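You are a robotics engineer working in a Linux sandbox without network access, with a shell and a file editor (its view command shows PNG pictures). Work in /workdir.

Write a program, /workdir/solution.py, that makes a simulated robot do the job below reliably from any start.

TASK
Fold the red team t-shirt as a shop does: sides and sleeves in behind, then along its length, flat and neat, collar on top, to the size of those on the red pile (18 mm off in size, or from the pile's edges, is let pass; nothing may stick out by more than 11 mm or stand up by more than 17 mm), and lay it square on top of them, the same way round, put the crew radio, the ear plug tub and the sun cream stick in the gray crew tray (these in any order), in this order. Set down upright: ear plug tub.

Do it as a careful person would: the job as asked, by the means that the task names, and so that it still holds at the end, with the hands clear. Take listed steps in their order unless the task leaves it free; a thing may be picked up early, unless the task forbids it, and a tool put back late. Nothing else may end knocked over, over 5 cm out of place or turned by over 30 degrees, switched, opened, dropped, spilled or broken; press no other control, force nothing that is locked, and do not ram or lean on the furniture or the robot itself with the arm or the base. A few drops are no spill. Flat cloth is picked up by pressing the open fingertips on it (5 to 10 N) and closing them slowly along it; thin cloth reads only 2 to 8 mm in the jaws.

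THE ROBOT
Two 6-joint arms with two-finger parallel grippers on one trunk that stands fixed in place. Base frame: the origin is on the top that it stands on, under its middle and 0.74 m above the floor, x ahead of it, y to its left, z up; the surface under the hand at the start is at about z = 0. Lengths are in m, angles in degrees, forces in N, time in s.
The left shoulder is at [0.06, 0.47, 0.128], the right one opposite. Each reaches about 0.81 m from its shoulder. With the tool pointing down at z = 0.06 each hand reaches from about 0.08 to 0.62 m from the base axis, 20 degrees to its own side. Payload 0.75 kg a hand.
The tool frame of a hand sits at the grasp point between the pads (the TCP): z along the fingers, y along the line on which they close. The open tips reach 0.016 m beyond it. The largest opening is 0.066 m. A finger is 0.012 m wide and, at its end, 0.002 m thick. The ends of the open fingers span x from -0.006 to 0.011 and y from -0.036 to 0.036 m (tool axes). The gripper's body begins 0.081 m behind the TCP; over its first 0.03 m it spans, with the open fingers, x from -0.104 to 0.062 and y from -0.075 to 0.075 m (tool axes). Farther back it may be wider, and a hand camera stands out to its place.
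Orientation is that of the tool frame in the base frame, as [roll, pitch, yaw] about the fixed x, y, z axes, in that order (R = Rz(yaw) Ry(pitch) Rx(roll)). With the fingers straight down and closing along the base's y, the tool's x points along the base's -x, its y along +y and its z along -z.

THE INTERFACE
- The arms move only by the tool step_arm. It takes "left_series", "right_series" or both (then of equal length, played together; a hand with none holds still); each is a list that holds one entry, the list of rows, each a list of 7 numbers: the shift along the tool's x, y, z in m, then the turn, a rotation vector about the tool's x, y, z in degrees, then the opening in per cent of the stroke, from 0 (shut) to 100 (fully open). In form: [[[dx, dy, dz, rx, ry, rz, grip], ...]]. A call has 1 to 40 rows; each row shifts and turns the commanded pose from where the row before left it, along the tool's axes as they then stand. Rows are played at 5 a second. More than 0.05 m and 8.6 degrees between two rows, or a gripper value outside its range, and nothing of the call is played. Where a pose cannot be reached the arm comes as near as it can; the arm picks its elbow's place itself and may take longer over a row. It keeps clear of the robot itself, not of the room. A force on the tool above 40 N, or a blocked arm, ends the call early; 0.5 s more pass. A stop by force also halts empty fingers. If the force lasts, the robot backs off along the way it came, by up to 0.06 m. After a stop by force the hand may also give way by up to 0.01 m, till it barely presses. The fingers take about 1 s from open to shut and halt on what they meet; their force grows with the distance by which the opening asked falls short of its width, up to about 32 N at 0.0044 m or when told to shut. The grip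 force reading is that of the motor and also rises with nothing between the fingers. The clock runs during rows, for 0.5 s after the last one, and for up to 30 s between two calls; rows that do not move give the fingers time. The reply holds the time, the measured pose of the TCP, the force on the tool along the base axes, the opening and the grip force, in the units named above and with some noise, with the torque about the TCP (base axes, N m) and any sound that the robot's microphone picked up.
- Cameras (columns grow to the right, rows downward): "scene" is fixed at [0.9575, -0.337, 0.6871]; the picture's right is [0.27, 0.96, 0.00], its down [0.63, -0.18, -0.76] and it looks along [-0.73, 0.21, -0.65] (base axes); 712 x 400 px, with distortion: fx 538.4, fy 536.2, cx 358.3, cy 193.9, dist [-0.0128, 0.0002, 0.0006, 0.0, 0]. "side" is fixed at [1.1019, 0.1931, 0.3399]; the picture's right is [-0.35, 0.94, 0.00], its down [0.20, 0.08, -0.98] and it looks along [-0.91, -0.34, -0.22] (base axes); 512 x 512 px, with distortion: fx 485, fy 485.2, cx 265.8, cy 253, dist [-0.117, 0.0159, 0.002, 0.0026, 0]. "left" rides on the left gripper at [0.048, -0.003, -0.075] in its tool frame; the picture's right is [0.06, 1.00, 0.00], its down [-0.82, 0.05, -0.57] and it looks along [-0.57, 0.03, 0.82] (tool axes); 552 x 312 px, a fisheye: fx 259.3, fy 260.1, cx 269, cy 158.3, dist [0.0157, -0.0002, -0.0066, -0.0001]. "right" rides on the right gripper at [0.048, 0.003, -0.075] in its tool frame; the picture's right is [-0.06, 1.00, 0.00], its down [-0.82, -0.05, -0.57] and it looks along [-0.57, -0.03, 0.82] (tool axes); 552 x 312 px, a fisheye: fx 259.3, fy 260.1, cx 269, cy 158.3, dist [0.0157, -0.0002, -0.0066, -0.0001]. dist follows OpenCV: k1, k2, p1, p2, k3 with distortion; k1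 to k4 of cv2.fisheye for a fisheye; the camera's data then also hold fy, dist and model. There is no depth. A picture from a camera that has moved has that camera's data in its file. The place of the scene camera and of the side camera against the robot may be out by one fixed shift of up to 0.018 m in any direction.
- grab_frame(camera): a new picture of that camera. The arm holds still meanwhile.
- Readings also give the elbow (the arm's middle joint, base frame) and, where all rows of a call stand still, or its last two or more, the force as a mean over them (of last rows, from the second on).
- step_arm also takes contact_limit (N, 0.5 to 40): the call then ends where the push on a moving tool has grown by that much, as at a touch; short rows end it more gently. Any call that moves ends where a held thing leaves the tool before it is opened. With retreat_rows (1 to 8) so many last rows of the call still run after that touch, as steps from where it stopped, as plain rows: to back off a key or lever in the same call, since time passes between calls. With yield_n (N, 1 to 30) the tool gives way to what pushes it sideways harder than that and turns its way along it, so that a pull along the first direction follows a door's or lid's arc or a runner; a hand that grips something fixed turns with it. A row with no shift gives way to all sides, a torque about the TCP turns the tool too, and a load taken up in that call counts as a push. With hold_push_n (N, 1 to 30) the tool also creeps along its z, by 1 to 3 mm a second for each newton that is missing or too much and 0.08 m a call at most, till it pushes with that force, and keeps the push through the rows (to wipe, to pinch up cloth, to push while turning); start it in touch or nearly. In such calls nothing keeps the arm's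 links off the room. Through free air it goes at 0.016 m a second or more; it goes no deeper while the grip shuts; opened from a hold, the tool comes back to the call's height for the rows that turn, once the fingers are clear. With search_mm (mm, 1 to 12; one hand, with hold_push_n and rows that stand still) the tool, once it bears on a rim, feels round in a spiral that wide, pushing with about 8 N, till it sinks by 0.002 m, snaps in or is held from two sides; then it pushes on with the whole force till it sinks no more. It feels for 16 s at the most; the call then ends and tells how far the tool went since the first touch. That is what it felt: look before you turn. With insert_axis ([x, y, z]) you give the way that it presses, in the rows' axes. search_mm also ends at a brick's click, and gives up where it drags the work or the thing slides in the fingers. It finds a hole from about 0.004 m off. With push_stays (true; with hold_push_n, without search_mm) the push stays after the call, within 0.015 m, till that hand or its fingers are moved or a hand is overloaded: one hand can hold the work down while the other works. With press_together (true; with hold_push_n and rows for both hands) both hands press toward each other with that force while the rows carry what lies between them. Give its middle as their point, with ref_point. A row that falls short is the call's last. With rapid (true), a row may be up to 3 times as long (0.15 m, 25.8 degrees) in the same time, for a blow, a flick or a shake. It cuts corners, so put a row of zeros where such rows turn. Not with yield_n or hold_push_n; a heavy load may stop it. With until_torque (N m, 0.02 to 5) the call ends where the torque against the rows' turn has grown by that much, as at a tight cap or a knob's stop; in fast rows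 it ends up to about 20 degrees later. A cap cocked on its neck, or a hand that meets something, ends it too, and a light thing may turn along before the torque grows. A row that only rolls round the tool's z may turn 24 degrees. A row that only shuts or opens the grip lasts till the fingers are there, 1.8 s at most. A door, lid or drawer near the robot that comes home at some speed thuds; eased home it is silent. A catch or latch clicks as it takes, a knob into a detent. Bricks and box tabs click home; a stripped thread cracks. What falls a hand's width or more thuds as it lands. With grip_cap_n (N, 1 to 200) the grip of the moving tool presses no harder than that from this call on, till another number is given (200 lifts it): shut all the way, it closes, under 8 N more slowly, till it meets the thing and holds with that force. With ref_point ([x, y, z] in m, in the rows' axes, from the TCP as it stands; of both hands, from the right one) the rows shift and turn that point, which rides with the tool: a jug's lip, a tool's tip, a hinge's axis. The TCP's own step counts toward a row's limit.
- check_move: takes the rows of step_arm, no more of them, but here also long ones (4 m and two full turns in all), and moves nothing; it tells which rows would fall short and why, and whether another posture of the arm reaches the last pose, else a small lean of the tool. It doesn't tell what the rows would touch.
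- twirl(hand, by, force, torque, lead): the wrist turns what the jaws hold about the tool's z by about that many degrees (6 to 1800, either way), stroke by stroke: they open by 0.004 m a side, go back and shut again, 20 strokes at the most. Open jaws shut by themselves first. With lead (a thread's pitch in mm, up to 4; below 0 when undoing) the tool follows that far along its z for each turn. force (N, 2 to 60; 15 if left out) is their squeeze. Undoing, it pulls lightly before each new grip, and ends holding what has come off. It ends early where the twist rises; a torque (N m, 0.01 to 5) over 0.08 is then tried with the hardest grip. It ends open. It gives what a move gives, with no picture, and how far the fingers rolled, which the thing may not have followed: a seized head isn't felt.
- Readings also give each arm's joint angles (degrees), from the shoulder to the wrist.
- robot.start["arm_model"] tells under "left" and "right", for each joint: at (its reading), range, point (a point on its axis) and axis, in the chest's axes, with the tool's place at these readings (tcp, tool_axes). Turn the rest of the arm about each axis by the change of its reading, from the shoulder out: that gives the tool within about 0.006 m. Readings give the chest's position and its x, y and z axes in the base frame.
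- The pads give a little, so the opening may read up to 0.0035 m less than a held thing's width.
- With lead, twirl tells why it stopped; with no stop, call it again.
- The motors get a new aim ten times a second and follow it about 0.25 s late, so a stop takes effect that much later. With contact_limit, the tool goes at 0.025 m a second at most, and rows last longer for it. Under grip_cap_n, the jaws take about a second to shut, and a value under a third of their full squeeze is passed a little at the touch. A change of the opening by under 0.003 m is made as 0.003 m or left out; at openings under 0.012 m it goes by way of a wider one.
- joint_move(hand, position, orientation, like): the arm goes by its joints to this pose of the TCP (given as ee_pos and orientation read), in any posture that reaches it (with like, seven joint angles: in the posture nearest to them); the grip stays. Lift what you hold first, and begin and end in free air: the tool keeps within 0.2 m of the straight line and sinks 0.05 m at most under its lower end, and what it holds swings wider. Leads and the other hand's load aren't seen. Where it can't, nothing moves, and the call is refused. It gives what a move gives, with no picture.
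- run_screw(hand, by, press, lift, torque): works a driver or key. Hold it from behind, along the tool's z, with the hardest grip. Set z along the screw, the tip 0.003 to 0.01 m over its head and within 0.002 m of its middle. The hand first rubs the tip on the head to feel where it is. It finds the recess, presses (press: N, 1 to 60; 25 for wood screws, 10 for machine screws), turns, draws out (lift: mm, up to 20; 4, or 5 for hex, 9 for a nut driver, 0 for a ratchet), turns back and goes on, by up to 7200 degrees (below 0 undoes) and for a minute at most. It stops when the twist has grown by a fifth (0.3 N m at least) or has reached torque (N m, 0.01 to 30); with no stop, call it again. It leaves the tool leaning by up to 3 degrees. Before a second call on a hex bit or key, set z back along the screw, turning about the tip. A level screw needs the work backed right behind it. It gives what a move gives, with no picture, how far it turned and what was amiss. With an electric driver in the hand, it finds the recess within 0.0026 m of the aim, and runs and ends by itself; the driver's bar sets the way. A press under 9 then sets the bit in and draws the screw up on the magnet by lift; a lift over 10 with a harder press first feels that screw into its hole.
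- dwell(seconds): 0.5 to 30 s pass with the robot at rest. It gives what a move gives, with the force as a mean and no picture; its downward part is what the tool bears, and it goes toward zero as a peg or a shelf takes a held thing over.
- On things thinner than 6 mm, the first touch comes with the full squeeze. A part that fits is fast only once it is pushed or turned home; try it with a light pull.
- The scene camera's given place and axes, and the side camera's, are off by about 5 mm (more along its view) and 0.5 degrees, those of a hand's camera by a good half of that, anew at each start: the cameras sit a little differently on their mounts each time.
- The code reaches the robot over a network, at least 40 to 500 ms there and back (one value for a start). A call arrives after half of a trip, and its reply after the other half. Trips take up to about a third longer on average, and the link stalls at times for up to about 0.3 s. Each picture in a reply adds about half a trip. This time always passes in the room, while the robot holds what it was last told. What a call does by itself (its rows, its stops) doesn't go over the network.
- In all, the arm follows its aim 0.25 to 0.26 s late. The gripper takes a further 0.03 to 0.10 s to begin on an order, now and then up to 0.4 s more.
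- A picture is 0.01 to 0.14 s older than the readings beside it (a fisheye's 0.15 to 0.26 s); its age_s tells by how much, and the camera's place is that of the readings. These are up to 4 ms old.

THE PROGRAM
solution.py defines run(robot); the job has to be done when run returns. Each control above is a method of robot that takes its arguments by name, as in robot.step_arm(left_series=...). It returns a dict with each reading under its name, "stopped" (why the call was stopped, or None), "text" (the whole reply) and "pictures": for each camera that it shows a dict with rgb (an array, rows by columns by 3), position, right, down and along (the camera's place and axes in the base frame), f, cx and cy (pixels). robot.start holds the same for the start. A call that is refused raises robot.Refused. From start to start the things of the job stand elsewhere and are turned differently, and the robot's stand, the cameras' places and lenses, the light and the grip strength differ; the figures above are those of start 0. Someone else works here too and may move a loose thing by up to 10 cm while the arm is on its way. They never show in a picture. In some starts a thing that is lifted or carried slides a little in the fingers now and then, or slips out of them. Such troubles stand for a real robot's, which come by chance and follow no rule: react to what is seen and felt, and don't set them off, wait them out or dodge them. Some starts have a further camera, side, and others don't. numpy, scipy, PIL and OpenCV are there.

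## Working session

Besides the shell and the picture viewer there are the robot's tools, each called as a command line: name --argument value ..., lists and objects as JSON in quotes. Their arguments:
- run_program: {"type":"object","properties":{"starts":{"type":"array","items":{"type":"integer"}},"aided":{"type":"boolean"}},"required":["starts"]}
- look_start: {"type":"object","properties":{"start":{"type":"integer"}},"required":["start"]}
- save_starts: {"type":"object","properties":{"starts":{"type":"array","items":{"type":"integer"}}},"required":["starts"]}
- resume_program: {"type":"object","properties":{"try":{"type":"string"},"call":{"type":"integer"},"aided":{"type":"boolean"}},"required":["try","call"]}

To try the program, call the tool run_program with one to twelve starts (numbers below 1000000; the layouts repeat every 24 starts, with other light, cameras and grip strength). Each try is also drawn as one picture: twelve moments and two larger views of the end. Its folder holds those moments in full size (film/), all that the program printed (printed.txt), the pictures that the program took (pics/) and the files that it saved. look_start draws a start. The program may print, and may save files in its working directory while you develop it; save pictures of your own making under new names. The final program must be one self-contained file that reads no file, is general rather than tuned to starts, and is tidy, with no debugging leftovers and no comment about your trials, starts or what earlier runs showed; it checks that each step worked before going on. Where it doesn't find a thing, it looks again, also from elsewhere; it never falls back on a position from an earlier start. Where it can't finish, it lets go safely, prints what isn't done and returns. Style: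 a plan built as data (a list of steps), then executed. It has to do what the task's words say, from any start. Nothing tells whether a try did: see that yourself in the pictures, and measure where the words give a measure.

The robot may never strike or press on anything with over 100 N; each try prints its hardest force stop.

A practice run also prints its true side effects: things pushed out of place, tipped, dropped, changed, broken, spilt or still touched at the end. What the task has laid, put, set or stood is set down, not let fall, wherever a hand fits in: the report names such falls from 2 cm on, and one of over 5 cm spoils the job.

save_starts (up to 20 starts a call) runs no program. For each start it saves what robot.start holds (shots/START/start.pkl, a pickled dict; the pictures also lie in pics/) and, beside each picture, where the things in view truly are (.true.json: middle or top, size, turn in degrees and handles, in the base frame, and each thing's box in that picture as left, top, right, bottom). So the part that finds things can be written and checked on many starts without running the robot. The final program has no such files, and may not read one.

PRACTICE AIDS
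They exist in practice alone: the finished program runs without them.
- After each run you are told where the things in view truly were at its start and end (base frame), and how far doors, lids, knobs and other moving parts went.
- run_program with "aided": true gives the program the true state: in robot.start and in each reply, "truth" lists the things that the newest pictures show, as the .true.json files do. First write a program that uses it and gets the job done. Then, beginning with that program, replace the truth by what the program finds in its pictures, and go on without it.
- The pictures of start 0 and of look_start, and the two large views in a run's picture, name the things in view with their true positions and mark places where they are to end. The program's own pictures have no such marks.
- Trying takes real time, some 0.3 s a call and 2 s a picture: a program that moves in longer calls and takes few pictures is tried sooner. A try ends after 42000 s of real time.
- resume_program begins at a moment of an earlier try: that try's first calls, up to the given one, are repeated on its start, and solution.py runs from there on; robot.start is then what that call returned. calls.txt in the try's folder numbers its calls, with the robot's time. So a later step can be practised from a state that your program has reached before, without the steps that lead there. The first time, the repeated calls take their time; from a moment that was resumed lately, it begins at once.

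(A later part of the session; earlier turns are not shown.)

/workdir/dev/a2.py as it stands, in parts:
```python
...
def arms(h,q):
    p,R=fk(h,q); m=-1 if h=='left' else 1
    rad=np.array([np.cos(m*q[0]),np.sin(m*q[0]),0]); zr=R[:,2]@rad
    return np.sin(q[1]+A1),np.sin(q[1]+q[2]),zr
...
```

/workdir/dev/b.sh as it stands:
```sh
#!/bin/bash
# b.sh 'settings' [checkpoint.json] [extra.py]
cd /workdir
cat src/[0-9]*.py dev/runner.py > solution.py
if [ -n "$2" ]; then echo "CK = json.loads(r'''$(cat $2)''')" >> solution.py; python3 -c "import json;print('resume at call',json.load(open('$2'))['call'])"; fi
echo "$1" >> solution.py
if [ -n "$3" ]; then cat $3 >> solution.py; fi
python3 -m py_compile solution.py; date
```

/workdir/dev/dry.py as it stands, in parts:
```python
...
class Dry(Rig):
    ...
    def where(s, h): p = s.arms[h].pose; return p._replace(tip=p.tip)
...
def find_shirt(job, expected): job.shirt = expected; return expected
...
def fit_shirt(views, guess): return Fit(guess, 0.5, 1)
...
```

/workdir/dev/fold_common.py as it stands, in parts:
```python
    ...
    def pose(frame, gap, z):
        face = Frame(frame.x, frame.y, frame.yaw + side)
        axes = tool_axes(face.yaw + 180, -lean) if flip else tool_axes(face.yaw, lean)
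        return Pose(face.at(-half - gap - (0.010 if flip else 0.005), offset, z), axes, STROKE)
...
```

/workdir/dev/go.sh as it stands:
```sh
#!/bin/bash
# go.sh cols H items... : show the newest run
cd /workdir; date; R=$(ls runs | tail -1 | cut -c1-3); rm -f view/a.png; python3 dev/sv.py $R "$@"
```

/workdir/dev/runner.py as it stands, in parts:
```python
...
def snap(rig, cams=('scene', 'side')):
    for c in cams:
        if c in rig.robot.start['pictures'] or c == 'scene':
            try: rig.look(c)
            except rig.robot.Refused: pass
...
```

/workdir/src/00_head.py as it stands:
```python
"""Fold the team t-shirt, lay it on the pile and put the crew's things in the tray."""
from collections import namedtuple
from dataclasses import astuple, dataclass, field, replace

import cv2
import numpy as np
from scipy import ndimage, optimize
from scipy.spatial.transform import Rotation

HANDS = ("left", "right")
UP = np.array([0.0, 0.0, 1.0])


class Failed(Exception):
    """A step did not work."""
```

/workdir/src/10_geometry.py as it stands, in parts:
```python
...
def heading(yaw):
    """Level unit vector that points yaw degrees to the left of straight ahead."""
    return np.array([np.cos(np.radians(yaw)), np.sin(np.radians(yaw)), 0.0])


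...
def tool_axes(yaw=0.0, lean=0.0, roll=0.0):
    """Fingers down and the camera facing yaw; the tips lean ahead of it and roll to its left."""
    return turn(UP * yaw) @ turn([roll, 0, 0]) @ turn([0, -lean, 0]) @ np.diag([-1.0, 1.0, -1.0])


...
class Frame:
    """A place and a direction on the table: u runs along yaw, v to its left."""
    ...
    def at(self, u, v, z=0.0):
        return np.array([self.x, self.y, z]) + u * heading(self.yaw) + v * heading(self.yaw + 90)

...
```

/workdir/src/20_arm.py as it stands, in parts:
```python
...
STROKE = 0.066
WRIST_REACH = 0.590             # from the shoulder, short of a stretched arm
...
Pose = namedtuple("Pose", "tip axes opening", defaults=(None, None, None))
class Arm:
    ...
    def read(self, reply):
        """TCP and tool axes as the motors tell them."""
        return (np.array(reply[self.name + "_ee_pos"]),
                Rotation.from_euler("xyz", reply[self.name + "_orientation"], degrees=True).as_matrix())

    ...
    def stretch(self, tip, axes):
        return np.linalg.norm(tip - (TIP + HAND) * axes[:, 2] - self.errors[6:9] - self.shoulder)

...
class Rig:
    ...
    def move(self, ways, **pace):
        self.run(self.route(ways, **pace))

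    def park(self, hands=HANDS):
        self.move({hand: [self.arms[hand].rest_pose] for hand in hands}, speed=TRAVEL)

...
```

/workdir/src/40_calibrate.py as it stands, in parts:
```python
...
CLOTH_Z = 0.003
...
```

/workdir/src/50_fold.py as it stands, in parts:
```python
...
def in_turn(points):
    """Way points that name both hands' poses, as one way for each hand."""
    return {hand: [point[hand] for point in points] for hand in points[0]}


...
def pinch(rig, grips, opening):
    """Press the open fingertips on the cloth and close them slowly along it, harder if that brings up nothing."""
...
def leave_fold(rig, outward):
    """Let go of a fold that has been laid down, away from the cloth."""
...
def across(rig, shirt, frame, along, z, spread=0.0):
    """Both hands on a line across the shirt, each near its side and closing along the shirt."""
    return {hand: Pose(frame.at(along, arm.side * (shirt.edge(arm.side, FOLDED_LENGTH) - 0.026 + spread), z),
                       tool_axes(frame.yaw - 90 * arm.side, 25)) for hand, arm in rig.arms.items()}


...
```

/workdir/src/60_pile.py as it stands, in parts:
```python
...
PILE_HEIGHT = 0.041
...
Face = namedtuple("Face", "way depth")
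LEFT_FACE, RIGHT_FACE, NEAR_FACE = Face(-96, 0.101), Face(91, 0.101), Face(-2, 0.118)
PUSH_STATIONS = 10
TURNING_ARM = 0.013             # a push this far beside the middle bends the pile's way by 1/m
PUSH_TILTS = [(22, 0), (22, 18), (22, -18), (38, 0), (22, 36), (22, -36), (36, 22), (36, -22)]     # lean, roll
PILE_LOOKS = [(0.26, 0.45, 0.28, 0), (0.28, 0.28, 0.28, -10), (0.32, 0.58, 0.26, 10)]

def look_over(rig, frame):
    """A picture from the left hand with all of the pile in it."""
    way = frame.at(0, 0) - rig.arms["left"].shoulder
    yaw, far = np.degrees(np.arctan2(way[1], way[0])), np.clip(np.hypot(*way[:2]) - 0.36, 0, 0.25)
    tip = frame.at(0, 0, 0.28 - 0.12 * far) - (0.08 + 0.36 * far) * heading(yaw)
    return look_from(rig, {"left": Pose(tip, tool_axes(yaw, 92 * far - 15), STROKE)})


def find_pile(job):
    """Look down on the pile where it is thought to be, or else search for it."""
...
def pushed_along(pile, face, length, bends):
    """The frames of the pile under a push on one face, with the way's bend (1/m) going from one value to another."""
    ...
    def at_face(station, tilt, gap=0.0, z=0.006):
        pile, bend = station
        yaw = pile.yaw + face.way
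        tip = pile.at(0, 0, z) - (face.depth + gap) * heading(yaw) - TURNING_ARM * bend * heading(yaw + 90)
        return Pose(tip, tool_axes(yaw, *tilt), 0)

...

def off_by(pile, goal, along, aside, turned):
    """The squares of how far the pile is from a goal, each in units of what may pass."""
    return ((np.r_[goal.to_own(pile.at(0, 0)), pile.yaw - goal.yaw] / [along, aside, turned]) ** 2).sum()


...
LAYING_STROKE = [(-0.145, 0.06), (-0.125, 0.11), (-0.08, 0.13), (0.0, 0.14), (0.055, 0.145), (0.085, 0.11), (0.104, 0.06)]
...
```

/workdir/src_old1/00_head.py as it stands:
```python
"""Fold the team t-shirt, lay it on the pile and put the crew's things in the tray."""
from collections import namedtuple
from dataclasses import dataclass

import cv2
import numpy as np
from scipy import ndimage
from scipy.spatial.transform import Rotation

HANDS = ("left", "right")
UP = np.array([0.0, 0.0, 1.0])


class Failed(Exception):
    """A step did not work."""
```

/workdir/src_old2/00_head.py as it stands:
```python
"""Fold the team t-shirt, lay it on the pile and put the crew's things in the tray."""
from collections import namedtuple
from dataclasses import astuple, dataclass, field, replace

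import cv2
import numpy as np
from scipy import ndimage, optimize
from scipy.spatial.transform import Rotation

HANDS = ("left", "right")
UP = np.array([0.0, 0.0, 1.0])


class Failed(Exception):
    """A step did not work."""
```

View /workdir/view/a.png

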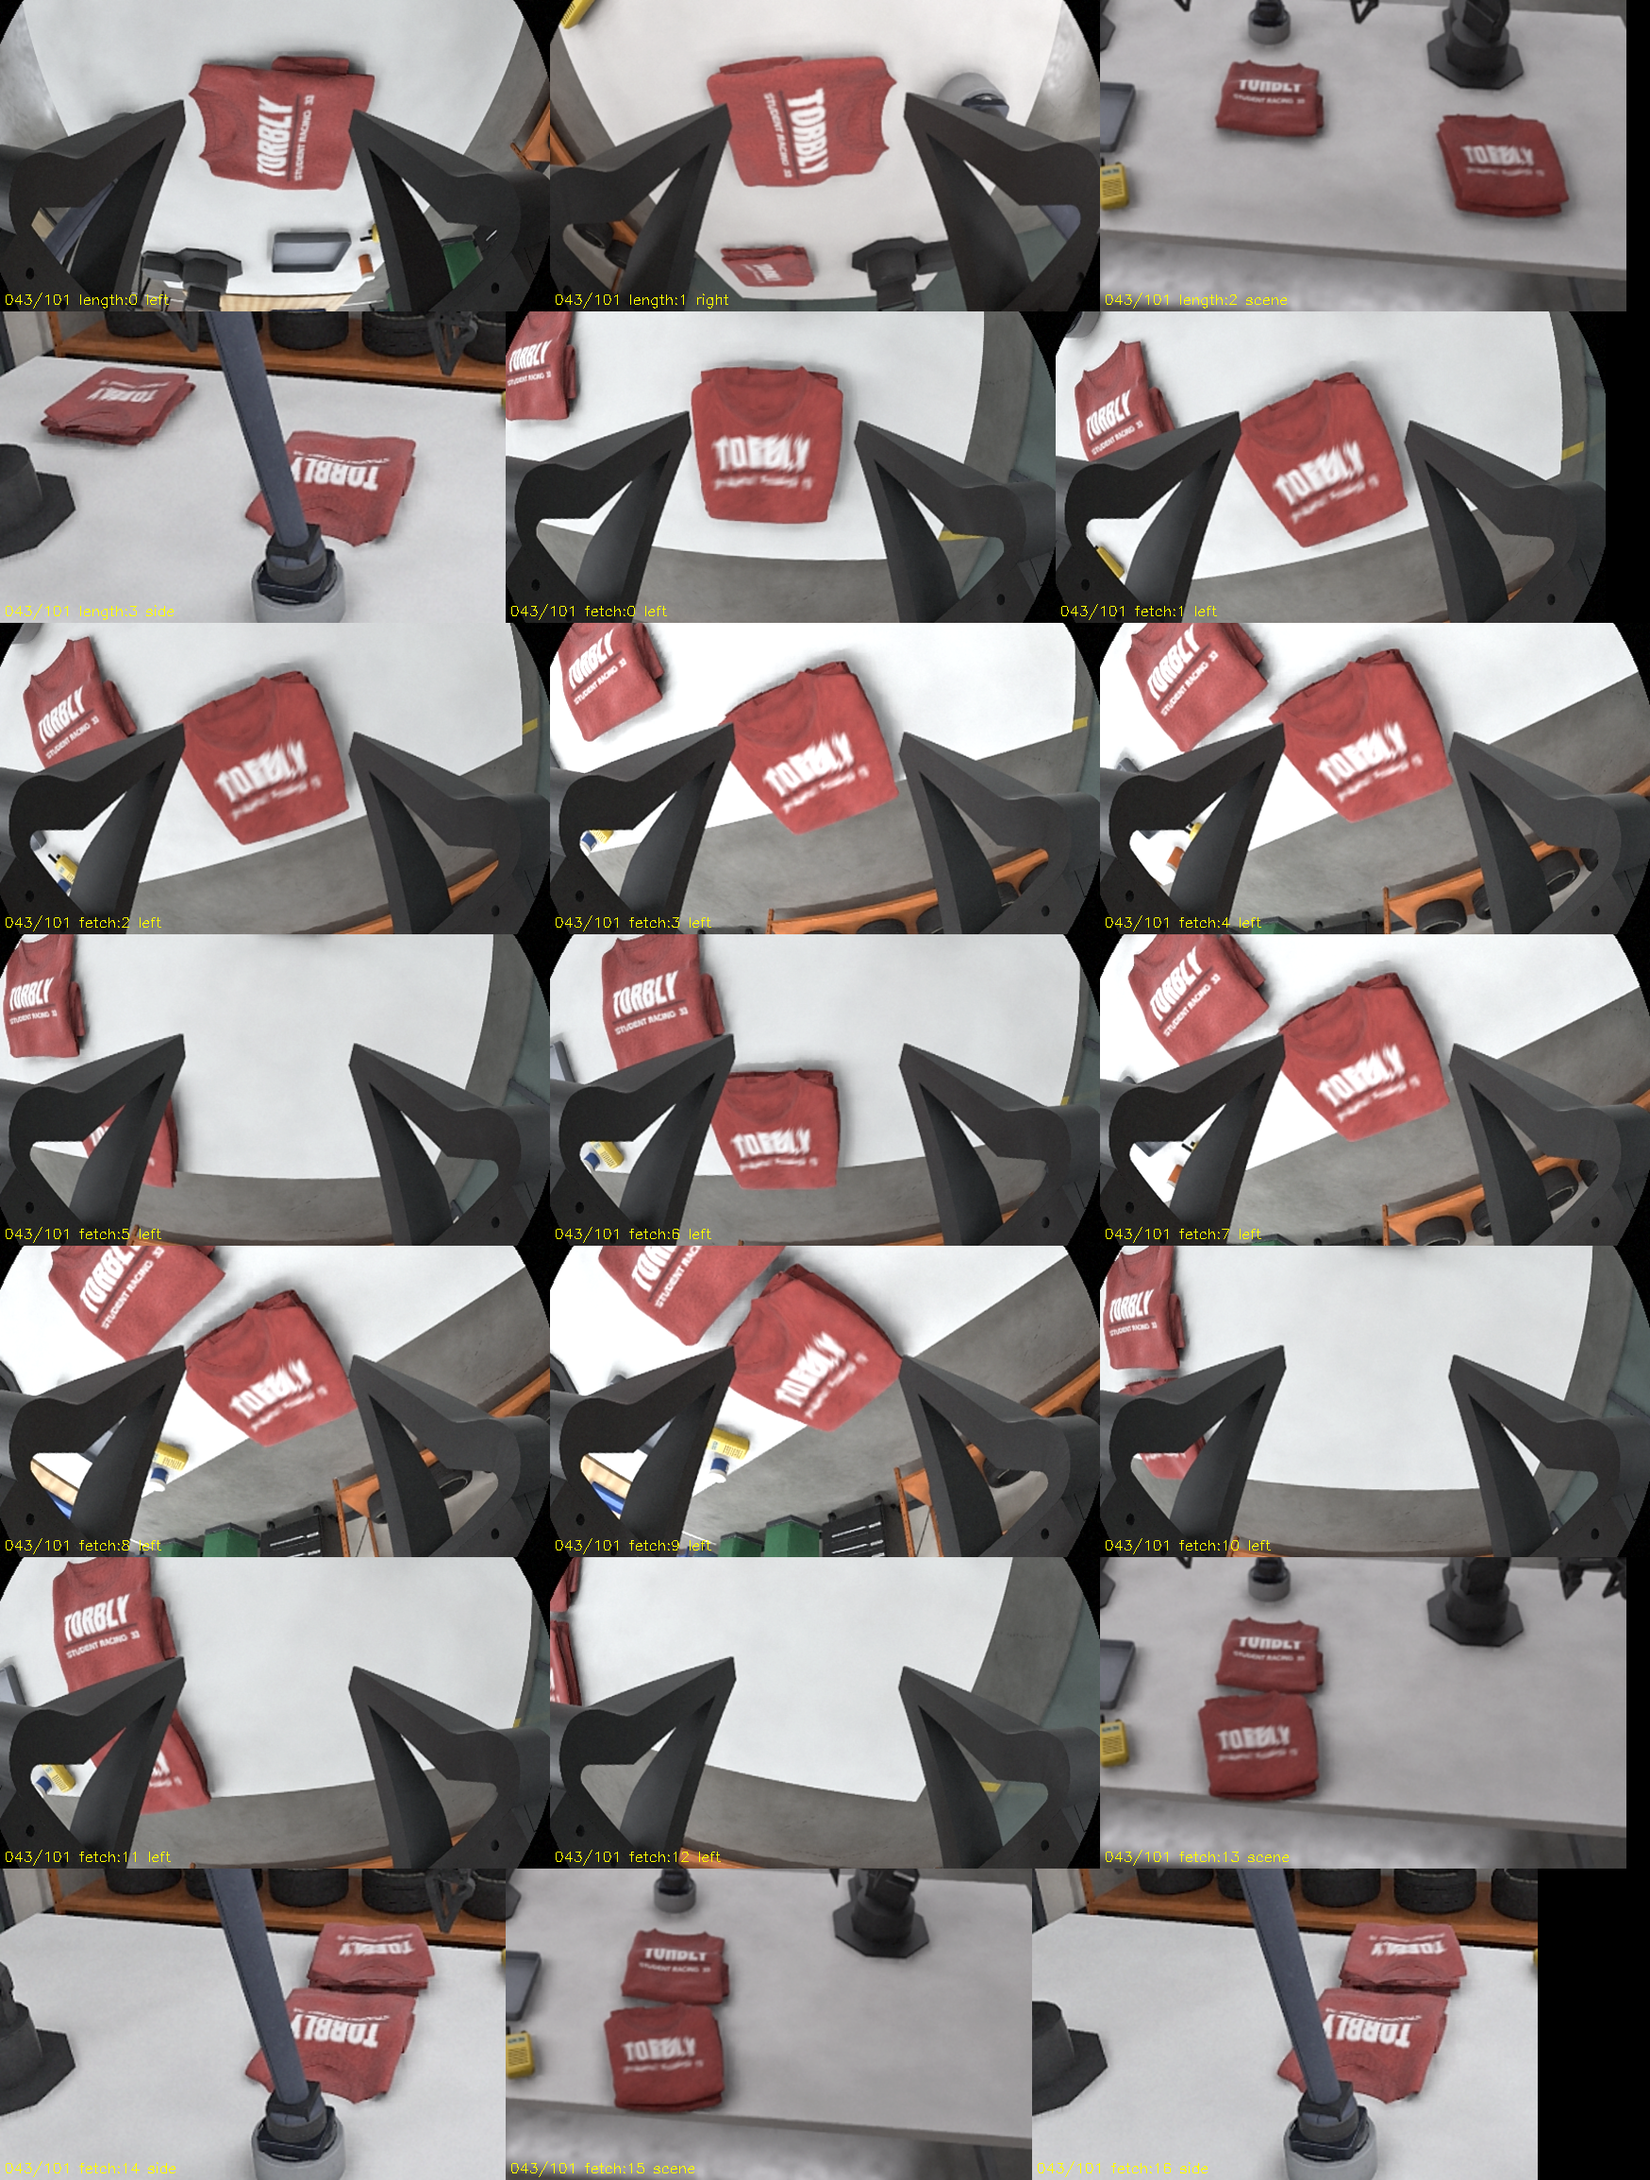

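```bash
cd /workdir
sed -n 1,200p src_old2/60_pile.py; grep -n "pile guess\|push" runs/042_start101/log.txt | cut -c1-200
```

```text
# ---------------------------------------------------------------- the pile
# The pile stands where only the left hand reaches. It is pushed to where both do, and back afterwards.

PILE_OUTLINE = prism([(-0.111, 0.094), (-0.088, 0.104), (0.02, 0.104), (0.110, 0.093), (0.116, 0.02), (0.106, -0.096),
                      (-0.04, -0.105), (-0.090, -0.104), (-0.100, -0.089), (-0.119, -0.089)], 0.008, 0.031)
PILE_HEIGHT = 0.041
PILE_FACES = {1: -96, -1: 91}   # the way in which a push on its left or right side moves it
PILE_LOOKS = [(0.26, 0.45, 0.28, 0), (0.28, 0.28, 0.28, -10), (0.32, 0.58, 0.26, 10)]
PUSH_LAG = 0.012                # by which the pile trails the fingertips
LAY_ROLL = 50


def look_over(rig, frame):
    return look_from(rig, {"left": Pose(frame.at(-0.08, 0, 0.28), tool_axes(frame.yaw, -15), STROKE)})


def find_pile(job, outline=PILE_OUTLINE):
    """Look down on the pile where it is thought to be, or else search for it."""
    rig = job.rig
    taken = [] if job.shirt.level else [job.shirt.outline()]
    for look in [None] * bool(job.pile) + PILE_LOOKS:
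        guess = job.pile
        if look:
            views = look_from(rig, {"left": Pose(np.array(look[:3]), tool_axes(look[3], -10), STROKE)})
            guess, score = match_outline(views, RED, outline, range(-45, 46, 5), taken)
            if score < 0.45:
                continue
        fit = fit_place(look_over(rig, guess), RED, outline, guess)
        if fit.seen > 0.6:
            job.pile = fit.values
            return job.pile
    raise Failed("the pile is not to be seen")


def note_pile(job):
    job.pile_home = find_pile(job)
    job.rig.park(["left"])


def pushed_along(pile, side, length, bends, count=12):
    """The frames of the pile under a push on one side, with the way's bend (1/m) going from one value to another."""
    share = np.linspace(0, 1, count + 1)
    yaws = pile.yaw + np.degrees(length * (bends[0] * share + (bends[1] - bends[0]) * share ** 2 / 2))
    way = np.radians((yaws[1:] + yaws[:-1]) / 2 + PILE_FACES[side])
    x, y = np.cumsum(np.c_[[pile.x, pile.y], np.stack([np.cos(way), np.sin(way)]) * length / count], 1)
    return [Frame(*values) for values in zip(x, y, yaws)]


def push_pile(job, side, cost, share=1.0):
    """Push the pile with the open fingertips along the way whose end has the least cost, or that share of it."""
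    rig, bends = job.rig, np.arange(-4, 4.1, 0.5)

    def effort(way):
        return cost(pushed_along(job.pile, side, way[0], way[1:])[-1]) + way[0] * (1 + (way[1:] ** 2).sum() / 8)

    starts = [np.array([length, first, last]) for length in np.arange(0.02, 0.4, 0.04) for first in bends[::2] for last in bends[::2]]
    way = optimize.minimize(effort, min(starts, key=effort), bounds=[(0, 0.4), (-4, 4), (-4, 4)], method="Nelder-Mead").x
    length, first, last = share * way[0], way[1], way[1] + share * (way[2] - way[1])
    frames = pushed_along(job.pile, side, length, (first, last))

    def at_face(frame, bend, gap, z):
        spot = frame.at(-0.012 * side * bend, side * 0.102, z) - (0.005 + gap) * heading(frame.yaw + PILE_FACES[side])
        return Pose(spot, tool_axes(frame.yaw + PILE_FACES[side], 38), STROKE)

    rig.move({"left": [at_face(frames[0], first, 0.035, 0.14), at_face(frames[0], first, 0.025, 0.005)]}, speed=0.2)
    gaps = -PUSH_LAG * np.minimum(1, np.linspace(0, length, len(frames)) / 0.03)
    rows = rig.route({"left": [at_face(frames[0], first, 0, 0.005)]}, speed=0.08)
    poses = [at_face(*values, 0.005) for values in zip(frames, np.linspace(first, last, len(frames)), gaps)]
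    rig.run(rig.route({"left": poses[1:]}, speed=0.08, start=rows))
    rig.move({"left": [at_face(frames[-1], last, 0.02, 0.012), at_face(frames[-1], last, 0.035, 0.14)]}, speed=0.2)
    job.pile = frames[-1]


def out_of_reach(rig, pile):
    """How far the right hand would fall short in laying the shirt on a pile there."""
    arm = rig.arms["right"]
    axes = side_axes(arm, pile.yaw, LAY_ROLL + 14)
    return max(arm.stretch(pile.at(u, -0.072, PILE_HEIGHT + z), axes) for u, z in ((0.115, 0.19), (-0.055, 0.015))) - WRIST_REACH


def fetch_pile(job):
    rig = job.rig
    job.pile_home = find_pile(job)
    scooping_hand = WAITING_PLACE.to_table([(-0.05, 0.1), (-0.05, 0.24), (0.035, 0.24), (0.06, 0.1)])
    keep_clear = np.vstack([points_along(job.shirt.outline()[:, :2], 40), points_along(scooping_hand, 20)])

    def cost(pile):
        room = (np.abs(pile.to_own(keep_clear)) - [0.12, 0.105]).max(1).min()
        return 100 * (max(0, out_of_reach(rig, pile) + 0.008) + max(0, 0.02 - room)) + (pile.yaw + 22) ** 2 / 1000

    for _ in range(4):
        if out_of_reach(rig, job.pile) < 0.004:
            return rig.park(["left"])
        push_pile(job, 1, cost)
        find_pile(job)
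    raise Failed("the pile does not come within reach of the right hand")


# The hands' way down onto the pile: how far back they have gone and how high they are, as shares of the hanging length.
LAYING_ARC = [(0.0, 0.90), (0.1, 0.84), (0.45, 0.72), (0.78, 0.46), (0.97, 0.2), (1.03, 0.0)]


def lay_on_pile(job):
    """Carry the shirt hanging, stand its fold on the pile's far edge and lay it back from there."""
    rig, pile = job.rig, job.pile
    find_shirt(job, job.shirt)
    line, hold = scoop(job, 38)
    far = job.shirt.length / 2
    rig.move(in_turn([hold(line, along, z, 42) for along, z in ((0, 0.04), (0.02, 0.10), (0.08, 0.18), (0.14, 0.24))]
                     + [hold(pile, far - 0.008, PILE_HEIGHT + GRIP_TO_FOLD + 0.025, LAY_ROLL)]), speed=0.17, rest=3)
    check_held(rig)
    rig.move(in_turn([hold(pile, far - 0.008 * (1 - min(back, 1)) - GRIP_TO_FOLD * back,
                           PILE_HEIGHT + 0.015 + (GRIP_TO_FOLD - 0.015) * up, LAY_ROLL) for back, up in LAYING_ARC]), speed=0.12)
    check_held(rig)
    leave_sides(rig, pile.yaw)
    rig.park(["right"])
    job.shirt = replace(job.shirt, frame=Frame(*pile.at(-far, 0)[:2], pile.yaw), level=PILE_HEIGHT)
    fit = fit_shirt(look_over(rig, pile), job.shirt)
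    job.shirt = fit.values
    corners = pile.to_own(job.shirt.outline())
    if fit.seen < 0.5 or np.abs(np.r_[corners.max(0), -corners.min(0)] - [0.122, 0.1075] * 2).max() > 0.018:
        raise Failed("the shirt does not lie square on the pile")


def return_pile(job):
    home = job.pile_home
    outline = PILE_OUTLINE
    if job.shirt.level:
        outline = np.c_[job.pile.to_own(job.shirt.outline()), job.shirt.outline()[:, 2:]]

    def cost(pile):
        return (np.hypot(pile.x - home.x, pile.y - home.y) / 0.01) ** 2 + ((pile.yaw - home.yaw) / 4) ** 2

    for _ in range(4):
        left = (home.at(0, 0) - job.pile.at(0, 0)) @ heading(job.pile.yaw + 90)
        if left < 0.006:
            break
        push_pile(job, -1, cost, 0.6 if left > 0.12 else 1)
        find_pile(job, outline)
    job.rig.park(["left"])
    if np.hypot(job.pile.x - home.x, job.pile.y - home.y) > 0.04 or abs(job.pile.yaw - home.yaw) > 25:
        raise Failed("the pile is not back in its place")


6:   pile guess (380,480,5.0) fit (383,477,4.1) misfit 0.6 seen 0.97 [view 1]
72:   pile guess (383,477,4.1) fit (383,477,4.1) misfit 0.6 seen 1.00 [view 0]
73:   push_pile #108 t=220.9 l [421, 614, 7] e[-3, 1, 2] F[0, 2, 2] w65.5
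74:   push_pile #109 t=227.0 l [370, 384, 8] e[3, 4, 3] F[6, 3, 1] w65.5
75:   pile guess (324,295,-21.9) fit (298,302,-16.8) misfit 0.7 seen 0.94 [view 1]
```

```bash
cd /workdir && ls runs/012* runs/013* runs/025* runs/028* | head -60
```

```text
runs/012_start15:
calls.txt
ck_f.json
f_down.pkl
f_end.pkl
f_looks.pkl
f_m1.pkl
f_up.pkl
film
film.png
pics
printed.txt
solution.py

runs/013_start15:
calls.txt
ck_f.json
f_end.pkl
film
film.png
pics
printed.txt
solution.py

runs/025_start15:
calls.txt
ck_f.json
f_end.pkl
film
film.png
pics
printed.txt
solution.py

runs/028_start15:
calls.txt
film
film.png
pics
printed.txt
solution.py
t0.pkl
t1.pkl
t2.pkl
t3.pkl
t4.pkl
```

```bash
cd /workdir && B=0.03,0.68,-0.2,0.4 CR=0.35 python3 dev/sv.py 012 4 300 f_up f_m1 f_down f_end 013/f_end 025/f_end
```

```text
(no output)
```

View /workdir/view/a.png

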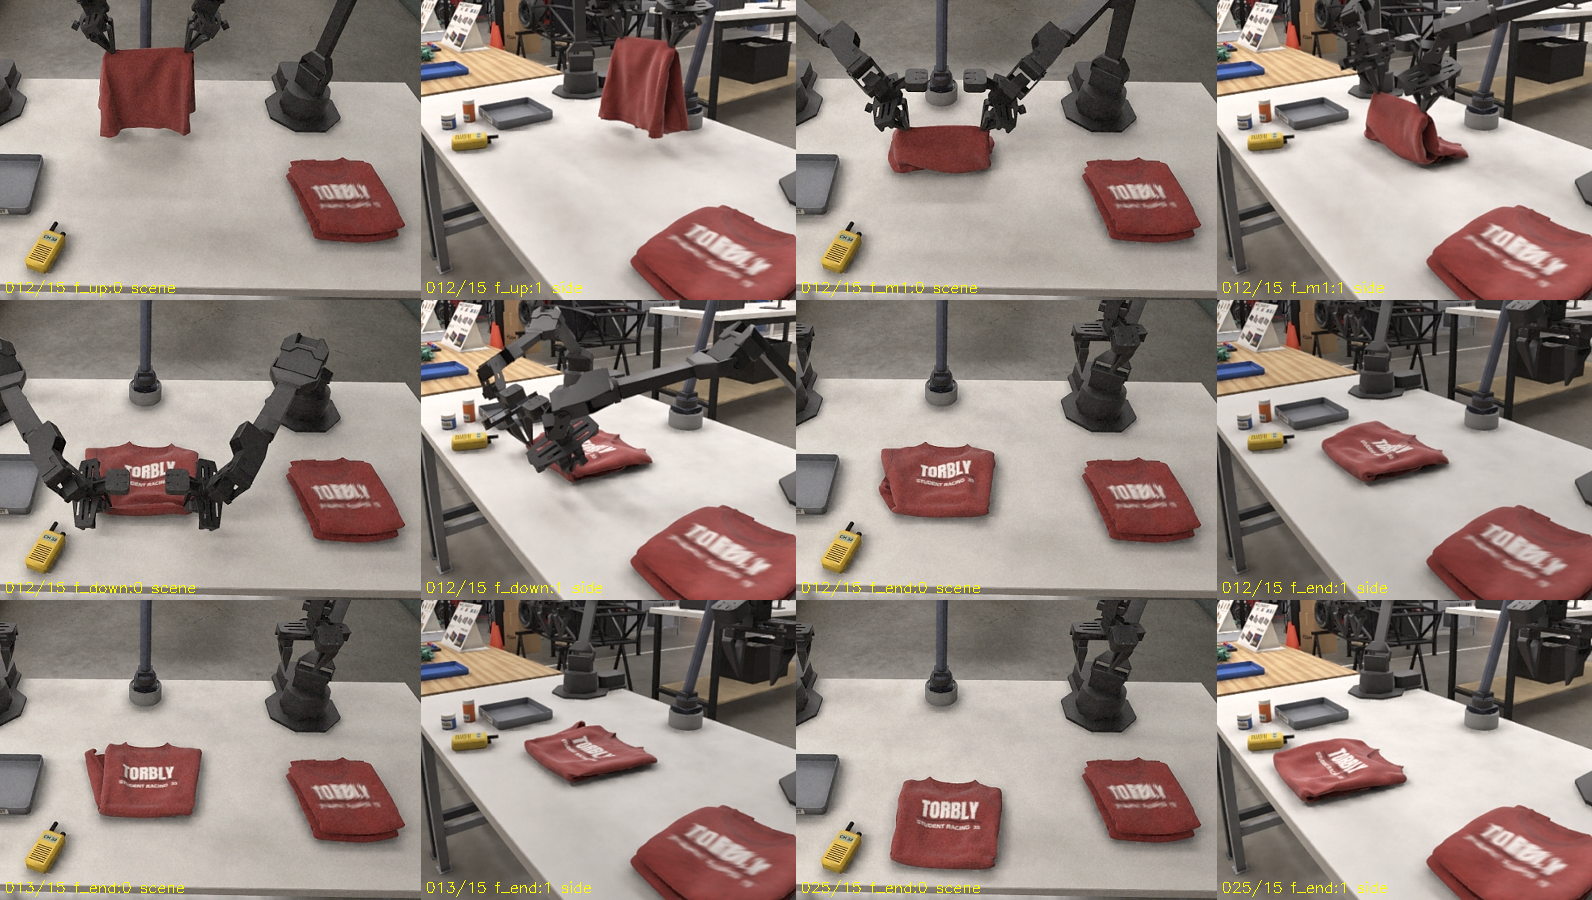

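```bash
cd /workdir && python3 - <<'E'
import re
p='src/60_pile.py'; s=open(p).read()
s=s.replace('''LEFT_FACE, RIGHT_FACE, NEAR_FACE = Face(-96, 0.101), Face(91, 0.101), Face(-2, 0.118)''','''LEFT_FACE, RIGHT_FACE, NEAR_FACE = Face(-95, 0.102), Face(92, 0.102), Face(0, 0.120)''')
s=s.replace('''TURNING_ARM = 0.013             # a push this far beside the middle bends the pile's way by 1/m
PUSH_TILTS = [(22, 0), (22, 18), (22, -18), (38, 0), (22, 36), (22, -36), (36, 22), (36, -22)]     # lean, roll
''','''TURNING_ARM = 0.011             # a push this far beside the middle bends the pile's way by 1/m
PUSH_LEANS = sorted(range(8, 51, 2), key=lambda lean: abs(lean - 28))
''')
a=s.index('def push_pile'); b=s.index('def off_by')
s=s[:a]+'''def at_face(arm, face, pile, bend, gap=0.0, z=0.005):
    """The pose with both open fingertips at the foot of a face, or None if that is out of reach."""
    yaw = pile.yaw + face.way
    tip = pile.at(0, 0, z) - (face.depth + gap) * heading(yaw) - TURNING_ARM * bend * heading(yaw + 90)
    poses = (Pose(tip, tool_axes(yaw, lean), STROKE) for lean in PUSH_LEANS)
    return next((pose for pose in poses if arm.stretch(tip, pose.axes) < WRIST_REACH), None)


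def push_pile(job, face, push, most):
    """Push the pile by no more than most, with the hand that gets farther, and look where it has got to."""
    rig, (length, first, last) = job.rig, push
    share = min(1, most / max(length, 0.001))
    length, last = share * length, first + share * (last - first)
    frames = pushed_along(job.pile, face, length, (first, last))
    ways = {}
    for hand, arm in rig.arms.items():
        poses = [at_face(arm, face, frames[0], first, 0.02)]
        poses += [at_face(arm, face, *station) for station in zip(frames, np.linspace(first, last, len(frames)))]
        ways[hand] = list(takewhile(bool, poses))
    hand = max(HANDS, key=lambda hand: len(ways[hand]))
    start, *way = ways[hand] + [None] * (not ways[hand])
    if len(way) < 2:
        raise Failed("no hand reaches the side of the pile")
    if hand == "right":
        rig.park(["left"])
    job.pile = frames[len(way) - 1]
    onward = heading(job.pile.yaw + face.way)
    rig.move({hand: [start._replace(tip=start.tip + 0.12 * UP), start]}, speed=0.2)
    rig.move({hand: way}, speed=0.08, rest=1)
    end = way[-1].tip + np.clip((way[-1].tip - rig.where(hand).tip) @ onward, 0, 0.015) * onward
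    rig.move({hand: [Pose(end)]}, speed=0.05, rest=1)
    rig.move({hand: [Pose(end - 0.025 * onward + 0.008 * UP), Pose(end - 0.03 * onward + 0.12 * UP)]}, speed=0.2)
    if hand == "right":
        rig.park(["right"])
    find_pile(job)


'''+s[b:]
s=s.replace('if fit.seen > 0.6:\n            job.pile = fit.values','if fit.seen > 0.45:\n            job.pile = fit.values')
open(p,'w').write(s)
p='src/00_head.py'; s=open(p).read()
s=s.replace('from dataclasses import astuple, dataclass, field, replace\n','from dataclasses import astuple, dataclass, field, replace\nfrom itertools import takewhile\n')
open(p,'w').write(s)
E
cat > /tmp/x1.py <<'E'
def lay_on_pile(job):
    rig, pile = job.rig, job.pile
    shirt = find_shirt(job, job.shirt)
    pinch(rig, across(rig, shirt, shirt.frame, shirt.length - 0.014, CLOTH_Z + 0.004), 0.04)
    way = [across(rig, shirt, pile, along, z, 0.002) for along, z in LAYING_STROKE]
    for part in (way[:2], way[2:4], way[4:5], way[5:]):
        rig.move(in_turn(part), speed=0.12); snap(rig)
    leave_fold(rig, heading(pile.yaw))
    job.shirt = replace(shirt, frame=Frame(*pile.at(0.118 - shirt.length, 0)[:2], pile.yaw), level=PILE_HEIGHT)
    job.shirt = fit_shirt(look_over(rig, pile), job.shirt).values
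PLAN = [s._replace(action=lay_on_pile) if s.name == 'lay' else s for s in PLAN]
E
dev/b.sh "STOP='lay'" runs/043_start101/ck_length.json /tmp/x1.py
```

```text
resume at call 83
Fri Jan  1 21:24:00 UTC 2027
```

resume_program --try "043_start101" --call 83 --aided true

```text
start 101: the program ran to its end; ended at 292 s after 65 calls; force stops 0; side effects: te pile was pushed out of place; picture: runs/044_start101/film.png
truly, at the start (base frame, m): red team t-shirt middle [0.321, 0.05, 0.002], its own corners (two of the hem, then the upper outer ends) [[0.581, -0.132, 0.002], [0.581, 0.232, 0.003], [0.194, 0.324, 0.003], [0.194, -0.224, 0.003]], the middle of its top edge [0.097, 0.05, 0.002], 100% lying open; crew radio middle [0.503, -0.244, 0.015], turned 109.0 degrees; gray crew tray top [0.335, -0.35, 0.004], turned 90.0 degrees; ear plug tub middle [0.556, -0.337, 0.023], turned 82.0 degrees; sun cream stick middle [0.512, -0.41, 0.035], turned 86.0 degrees; folded team t-shirt middle [0.386, 0.475, 0.031], turned 94.0 degrees; folded team t-shirt middle [0.386, 0.469, 0.01], turned 92.0 degrees; gray crew tray middle [0.335, -0.35, 0.015], turned 90.0 degrees
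truly, at the end (base frame, m): red team t-shirt middle [0.511, 0.012, 0.051], its own corners (two of the hem, then the upper outer ends) [[0.367, -0.033, 0.051], [0.385, 0.068, 0.055], [0.479, -0.048, 0.055], [0.492, 0.069, 0.051]], the middle of its top edge [0.401, 0.017, 0.048], 29% lying open; crew radio middle [0.503, -0.244, 0.015], turned 109.0 degrees; gray crew tray top [0.335, -0.35, 0.004], turned 90.0 degrees; ear plug tub middle [0.556, -0.337, 0.023], turned 82.0 degrees; sun cream stick middle [0.512, -0.41, 0.035], turned 86.0 degrees; gray crew tray middle [0.335, -0.35, 0.015], turned 90.0 degrees; folded team t-shirt middle [0.494, 0.017, 0.031], turned 86.0 degrees; folded team t-shirt middle [0.493, 0.021, 0.01], turned 85.0 degrees
== end t=290 real=554 call=148
```

```bash
cd /workdir && grep -v "TRUE \(crew\|ear\|sun\|gray\)" runs/044_start101/log.txt | cut -c1-200 && B=0.08,0.68,-0.15,0.2 CR=0.18 dev/go.sh 4 300 lay
```

```text
== fetch t=161 real=148 call=83
   pile guess (383,477,4.1) fit (383,477,4.2) misfit 0.6 seen 0.97 [view 0]
   push_pile #86 t=170.8 l [339, 599, 4] e[-1, -1, -1] F[1, 1, 2] w65.9
   push_pile #87 t=174.4 l [405, 452, 6] e[0, 0, 1] F[-5, -1, 1] w65.9
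   push_pile #88 t=175.7 l [405, 452, 6] e[1, 0, 1] F[-5, -1, 0] w65.9
   pile guess (398,348,12.6) fit (423,351,10.0) misfit 0.7 seen 0.94 [view 1]
   push_pile #92 t=185.4 l [414, 474, 6] e[2, 1, 1] F[1, 0, 2] w65.9
   push_pile #93 t=188.9 l [440, 405, 6] e[0, 2, 1] F[-6, 1, 2] w65.9
   push_pile #94 t=190.2 l [440, 404, 6] e[0, 2, 1] F[-5, 1, 2] w65.9
   pile guess (427,301,7.6) fit (431,300,8.4) misfit 0.7 seen 0.91 [view 2]
   push_pile #98 t=199.3 l [290, 278, 5] e[-2, -1, 0] F[0, 0, 3] w65.9
   push_pile #99 t=202.8 l [382, 293, 5] e[-1, 0, 0] F[-5, 3, 0] w65.9
   push_pile #100 t=204.1 l [383, 293, 5] e[-2, 0, 0] F[-4, 3, 1] w65.9
   pile guess (502,311,8.4) fit (505,305,7.5) misfit 0.7 seen 0.65 [view 3]
   push_pile #104 t=212.9 l [510, 428, 7] e[-3, 1, 2] F[1, 1, 2] w65.9
   push_pile #105 t=216.4 l [523, 291, 11] e[7, 15, 6] F[-6, 6, 8] w65.9
   push_pile #106 t=217.9 l [523, 274, 11] e[8, 13, 6] F[-6, 5, 7] w65.9
   pile guess (502,175,0.9) fit (506,169,2.0) misfit 0.8 seen 0.63 [view 4]
   push_pile #110 t=227.1 l [530, 290, 4] e[0, -1, -1] F[0, 2, 6] w65.9
   push_pile #111 t=230.6 l [496, 145, 5] e[-1, 3, 0] F[-6, 4, 0] w65.9
   push_pile #112 t=231.9 l [498, 144, 5] e[1, 5, 0] F[-7, 5, 1] w65.9
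   pile guess (492,40,-1.8) fit (495,36,-6.2) misfit 0.9 seen 0.70 [view 5]
   push_pile #116 t=240.5 l [475, 162, 6] e[0, -2, 1] F[1, 0, 3] w65.9
   push_pile #117 t=244.0 l [466, 130, 8] e[5, 4, 3] F[9, -4, -1] w65.9
   push_pile #118 t=245.3 l [467, 127, 8] e[6, 5, 3] F[-7, 6, 4] w65.5
   pile guess (492,19,-2.3) fit (492,16,-4.7) misfit 1.0 seen 0.68 [view 6]
   TRUE shirt corners [[348, 126, 20], [137, 124, 5], [132, -69, 11], [342, -74, 23]] own [[331, -23, 1], [313, 66, 1], [209, -35, 19], [222, 82, 17]] neck [127, 21, 2] top 0.038
   TRUE folded team t-shirt [494, 17, 31] 86.0 0
   TRUE folded team t-shirt [493, 21, 10] 85.0 0
== lay t=253 real=233 call=124
   shirt guess (105,26,-0.8) len 238 skew -0 -1:[90, 102, 103] 1:[86, 109, 99]
   shirt fit   (105,27,-1.1) len 238 skew 0 -1:[89, 103, 102] 1:[86, 109, 99] misfit 1.7 seen 0.89 [view 1]
   pinch #129 t=263.0 l [330, 97, 28] e[0, 1, -1] F[1, -1, 4] w39.8 | r [329, -55, 29] e[2, -1, 0] F[0, 1, 4] w39.8
   pinch #130 t=267.8 l [331, 95, 18] e[1, -1, 3] F[5, -4, -3] w4.7 | r [329, -53, 17] e[2, 1, 2] F[2, 2, -3] w4.7
   lay_on_pil #131 t=269.9 l [370, 99, 109] e[-3, -3, -1] F[2, -2, -5] w4.7 | r [358, -50, 108] e[-3, 3, -2] F[1, 2, -4] w4.7
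   lay_on_pil #134 t=273.5 l [497, 88, 140] e[-1, -3, 0] F[-10, 6, -3] w4.7 | r [482, -60, 140] e[-3, 2, 0] F[-9, -6, -4] w4.7
   lay_on_pil #137 t=276.5 l [550, 82, 146] e[-2, -5, 1] F[-10, 6, -2] w4.7 | r [537, -65, 143] e[-4, 2, -2] F[4, 4, 3] w4.7
   lay_on_pil #140 t=279.7 l [600, 78, 61] e[-1, -5, 1] F[-13, 6, 0] w4.7 | r [584, -67, 63] e[-5, 4, 3] F[1, 1, 3] w4.7
   shirt guess (373,26,-4.7) len 238 skew 0 -1:[89, 103, 102] 1:[86, 109, 99]
   shirt fit   (356,30,-5.3) len 252 skew 4 -1:[112, 105, 91] 1:[110, 108, 90] misfit 0.5 seen 0.56 [view 10]
   TRUE shirt corners [[397, 132, 42], [369, -85, 37], [608, -93, 57], [625, 106, 47]] own [[367, -33, 51], [385, 68, 55], [479, -48, 55], [492, 69, 51]] neck [401, 17, 48] top 0.071
   TRUE folded team t-shirt [494, 17, 31] 86.0 0
   TRUE folded team t-shirt [493, 21, 10] 85.0 0
== end t=290 real=554 call=148
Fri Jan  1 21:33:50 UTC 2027
```

View /workdir/view/a.png

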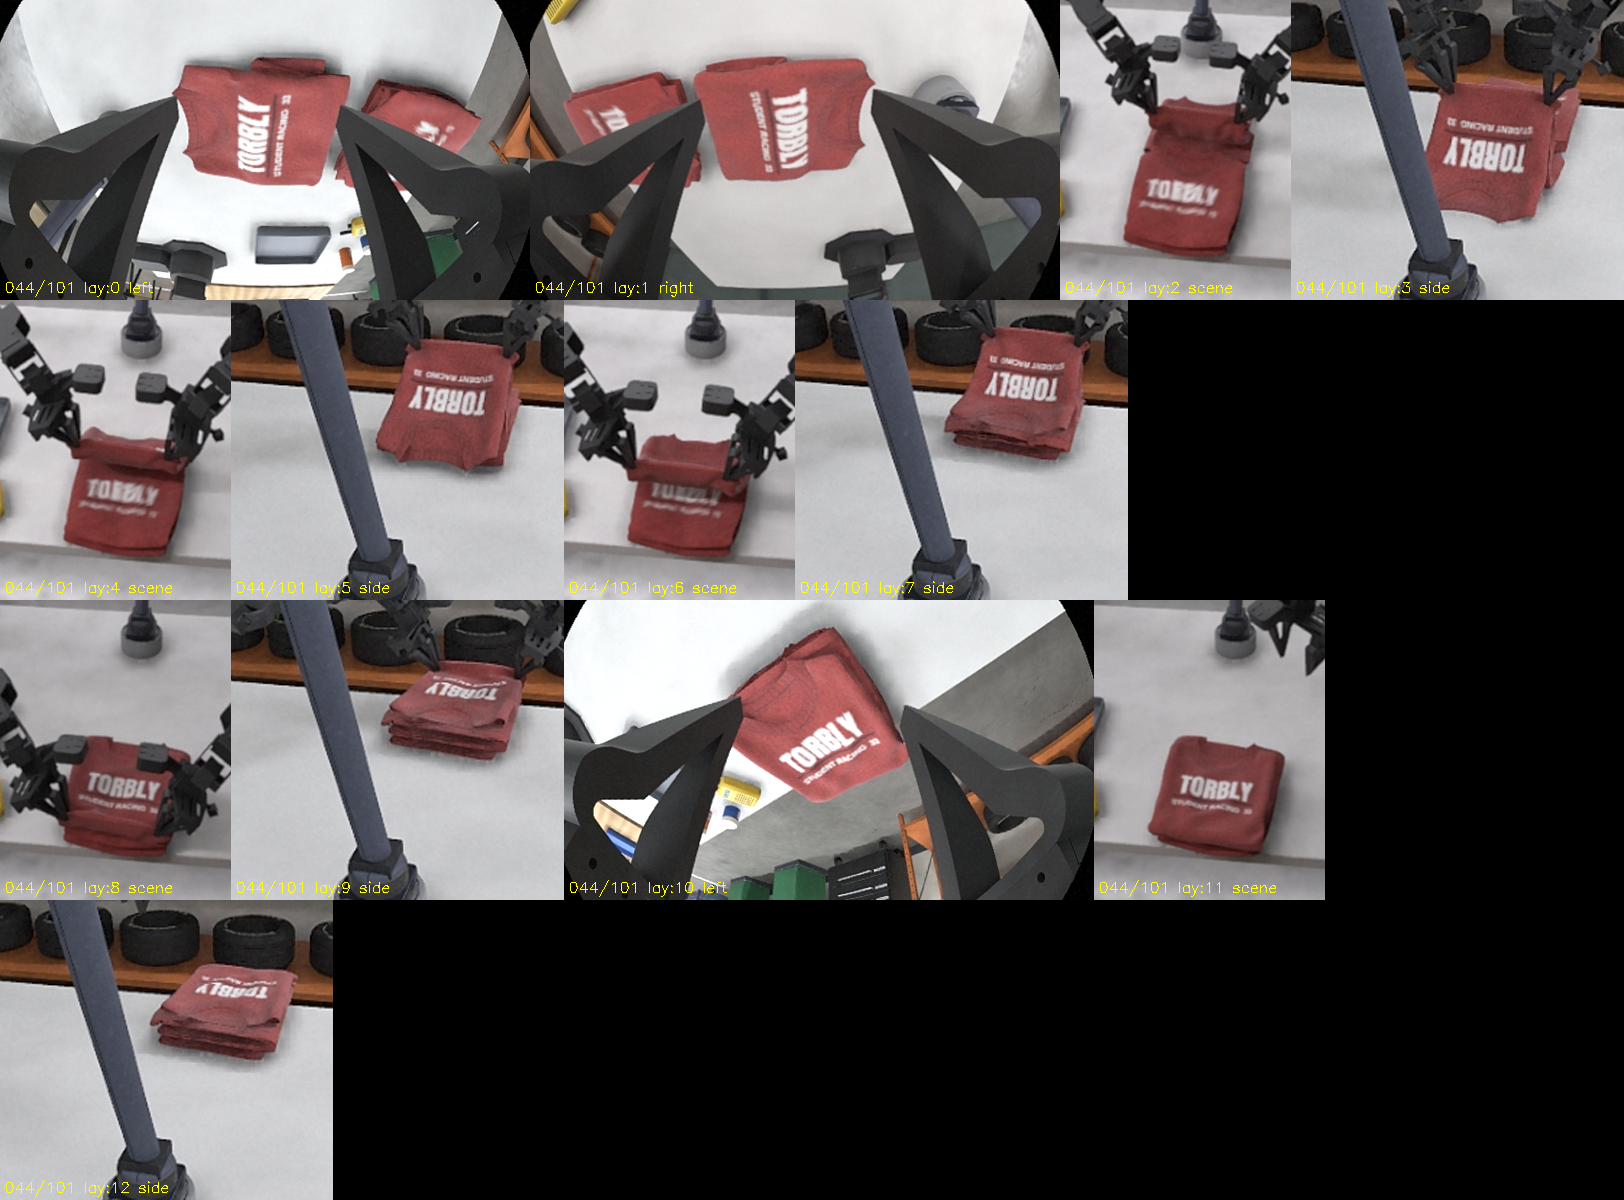

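```bash
cd /workdir
cp -r src src_old3; B=0.33,0.66,-0.13,0.16 CR=0.08 dev/go.sh 3 560 lay:10,11,12; ls runs/044_start101/film
```

```text
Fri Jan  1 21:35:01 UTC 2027
00_135s.png
01_155s.png
02_166s.png
03_185s.png
04_206s.png
05_218s.png
06_244s.png
07_253s.png
08_270s.png
09_277s.png
10_280s.png
11_292s.png
```

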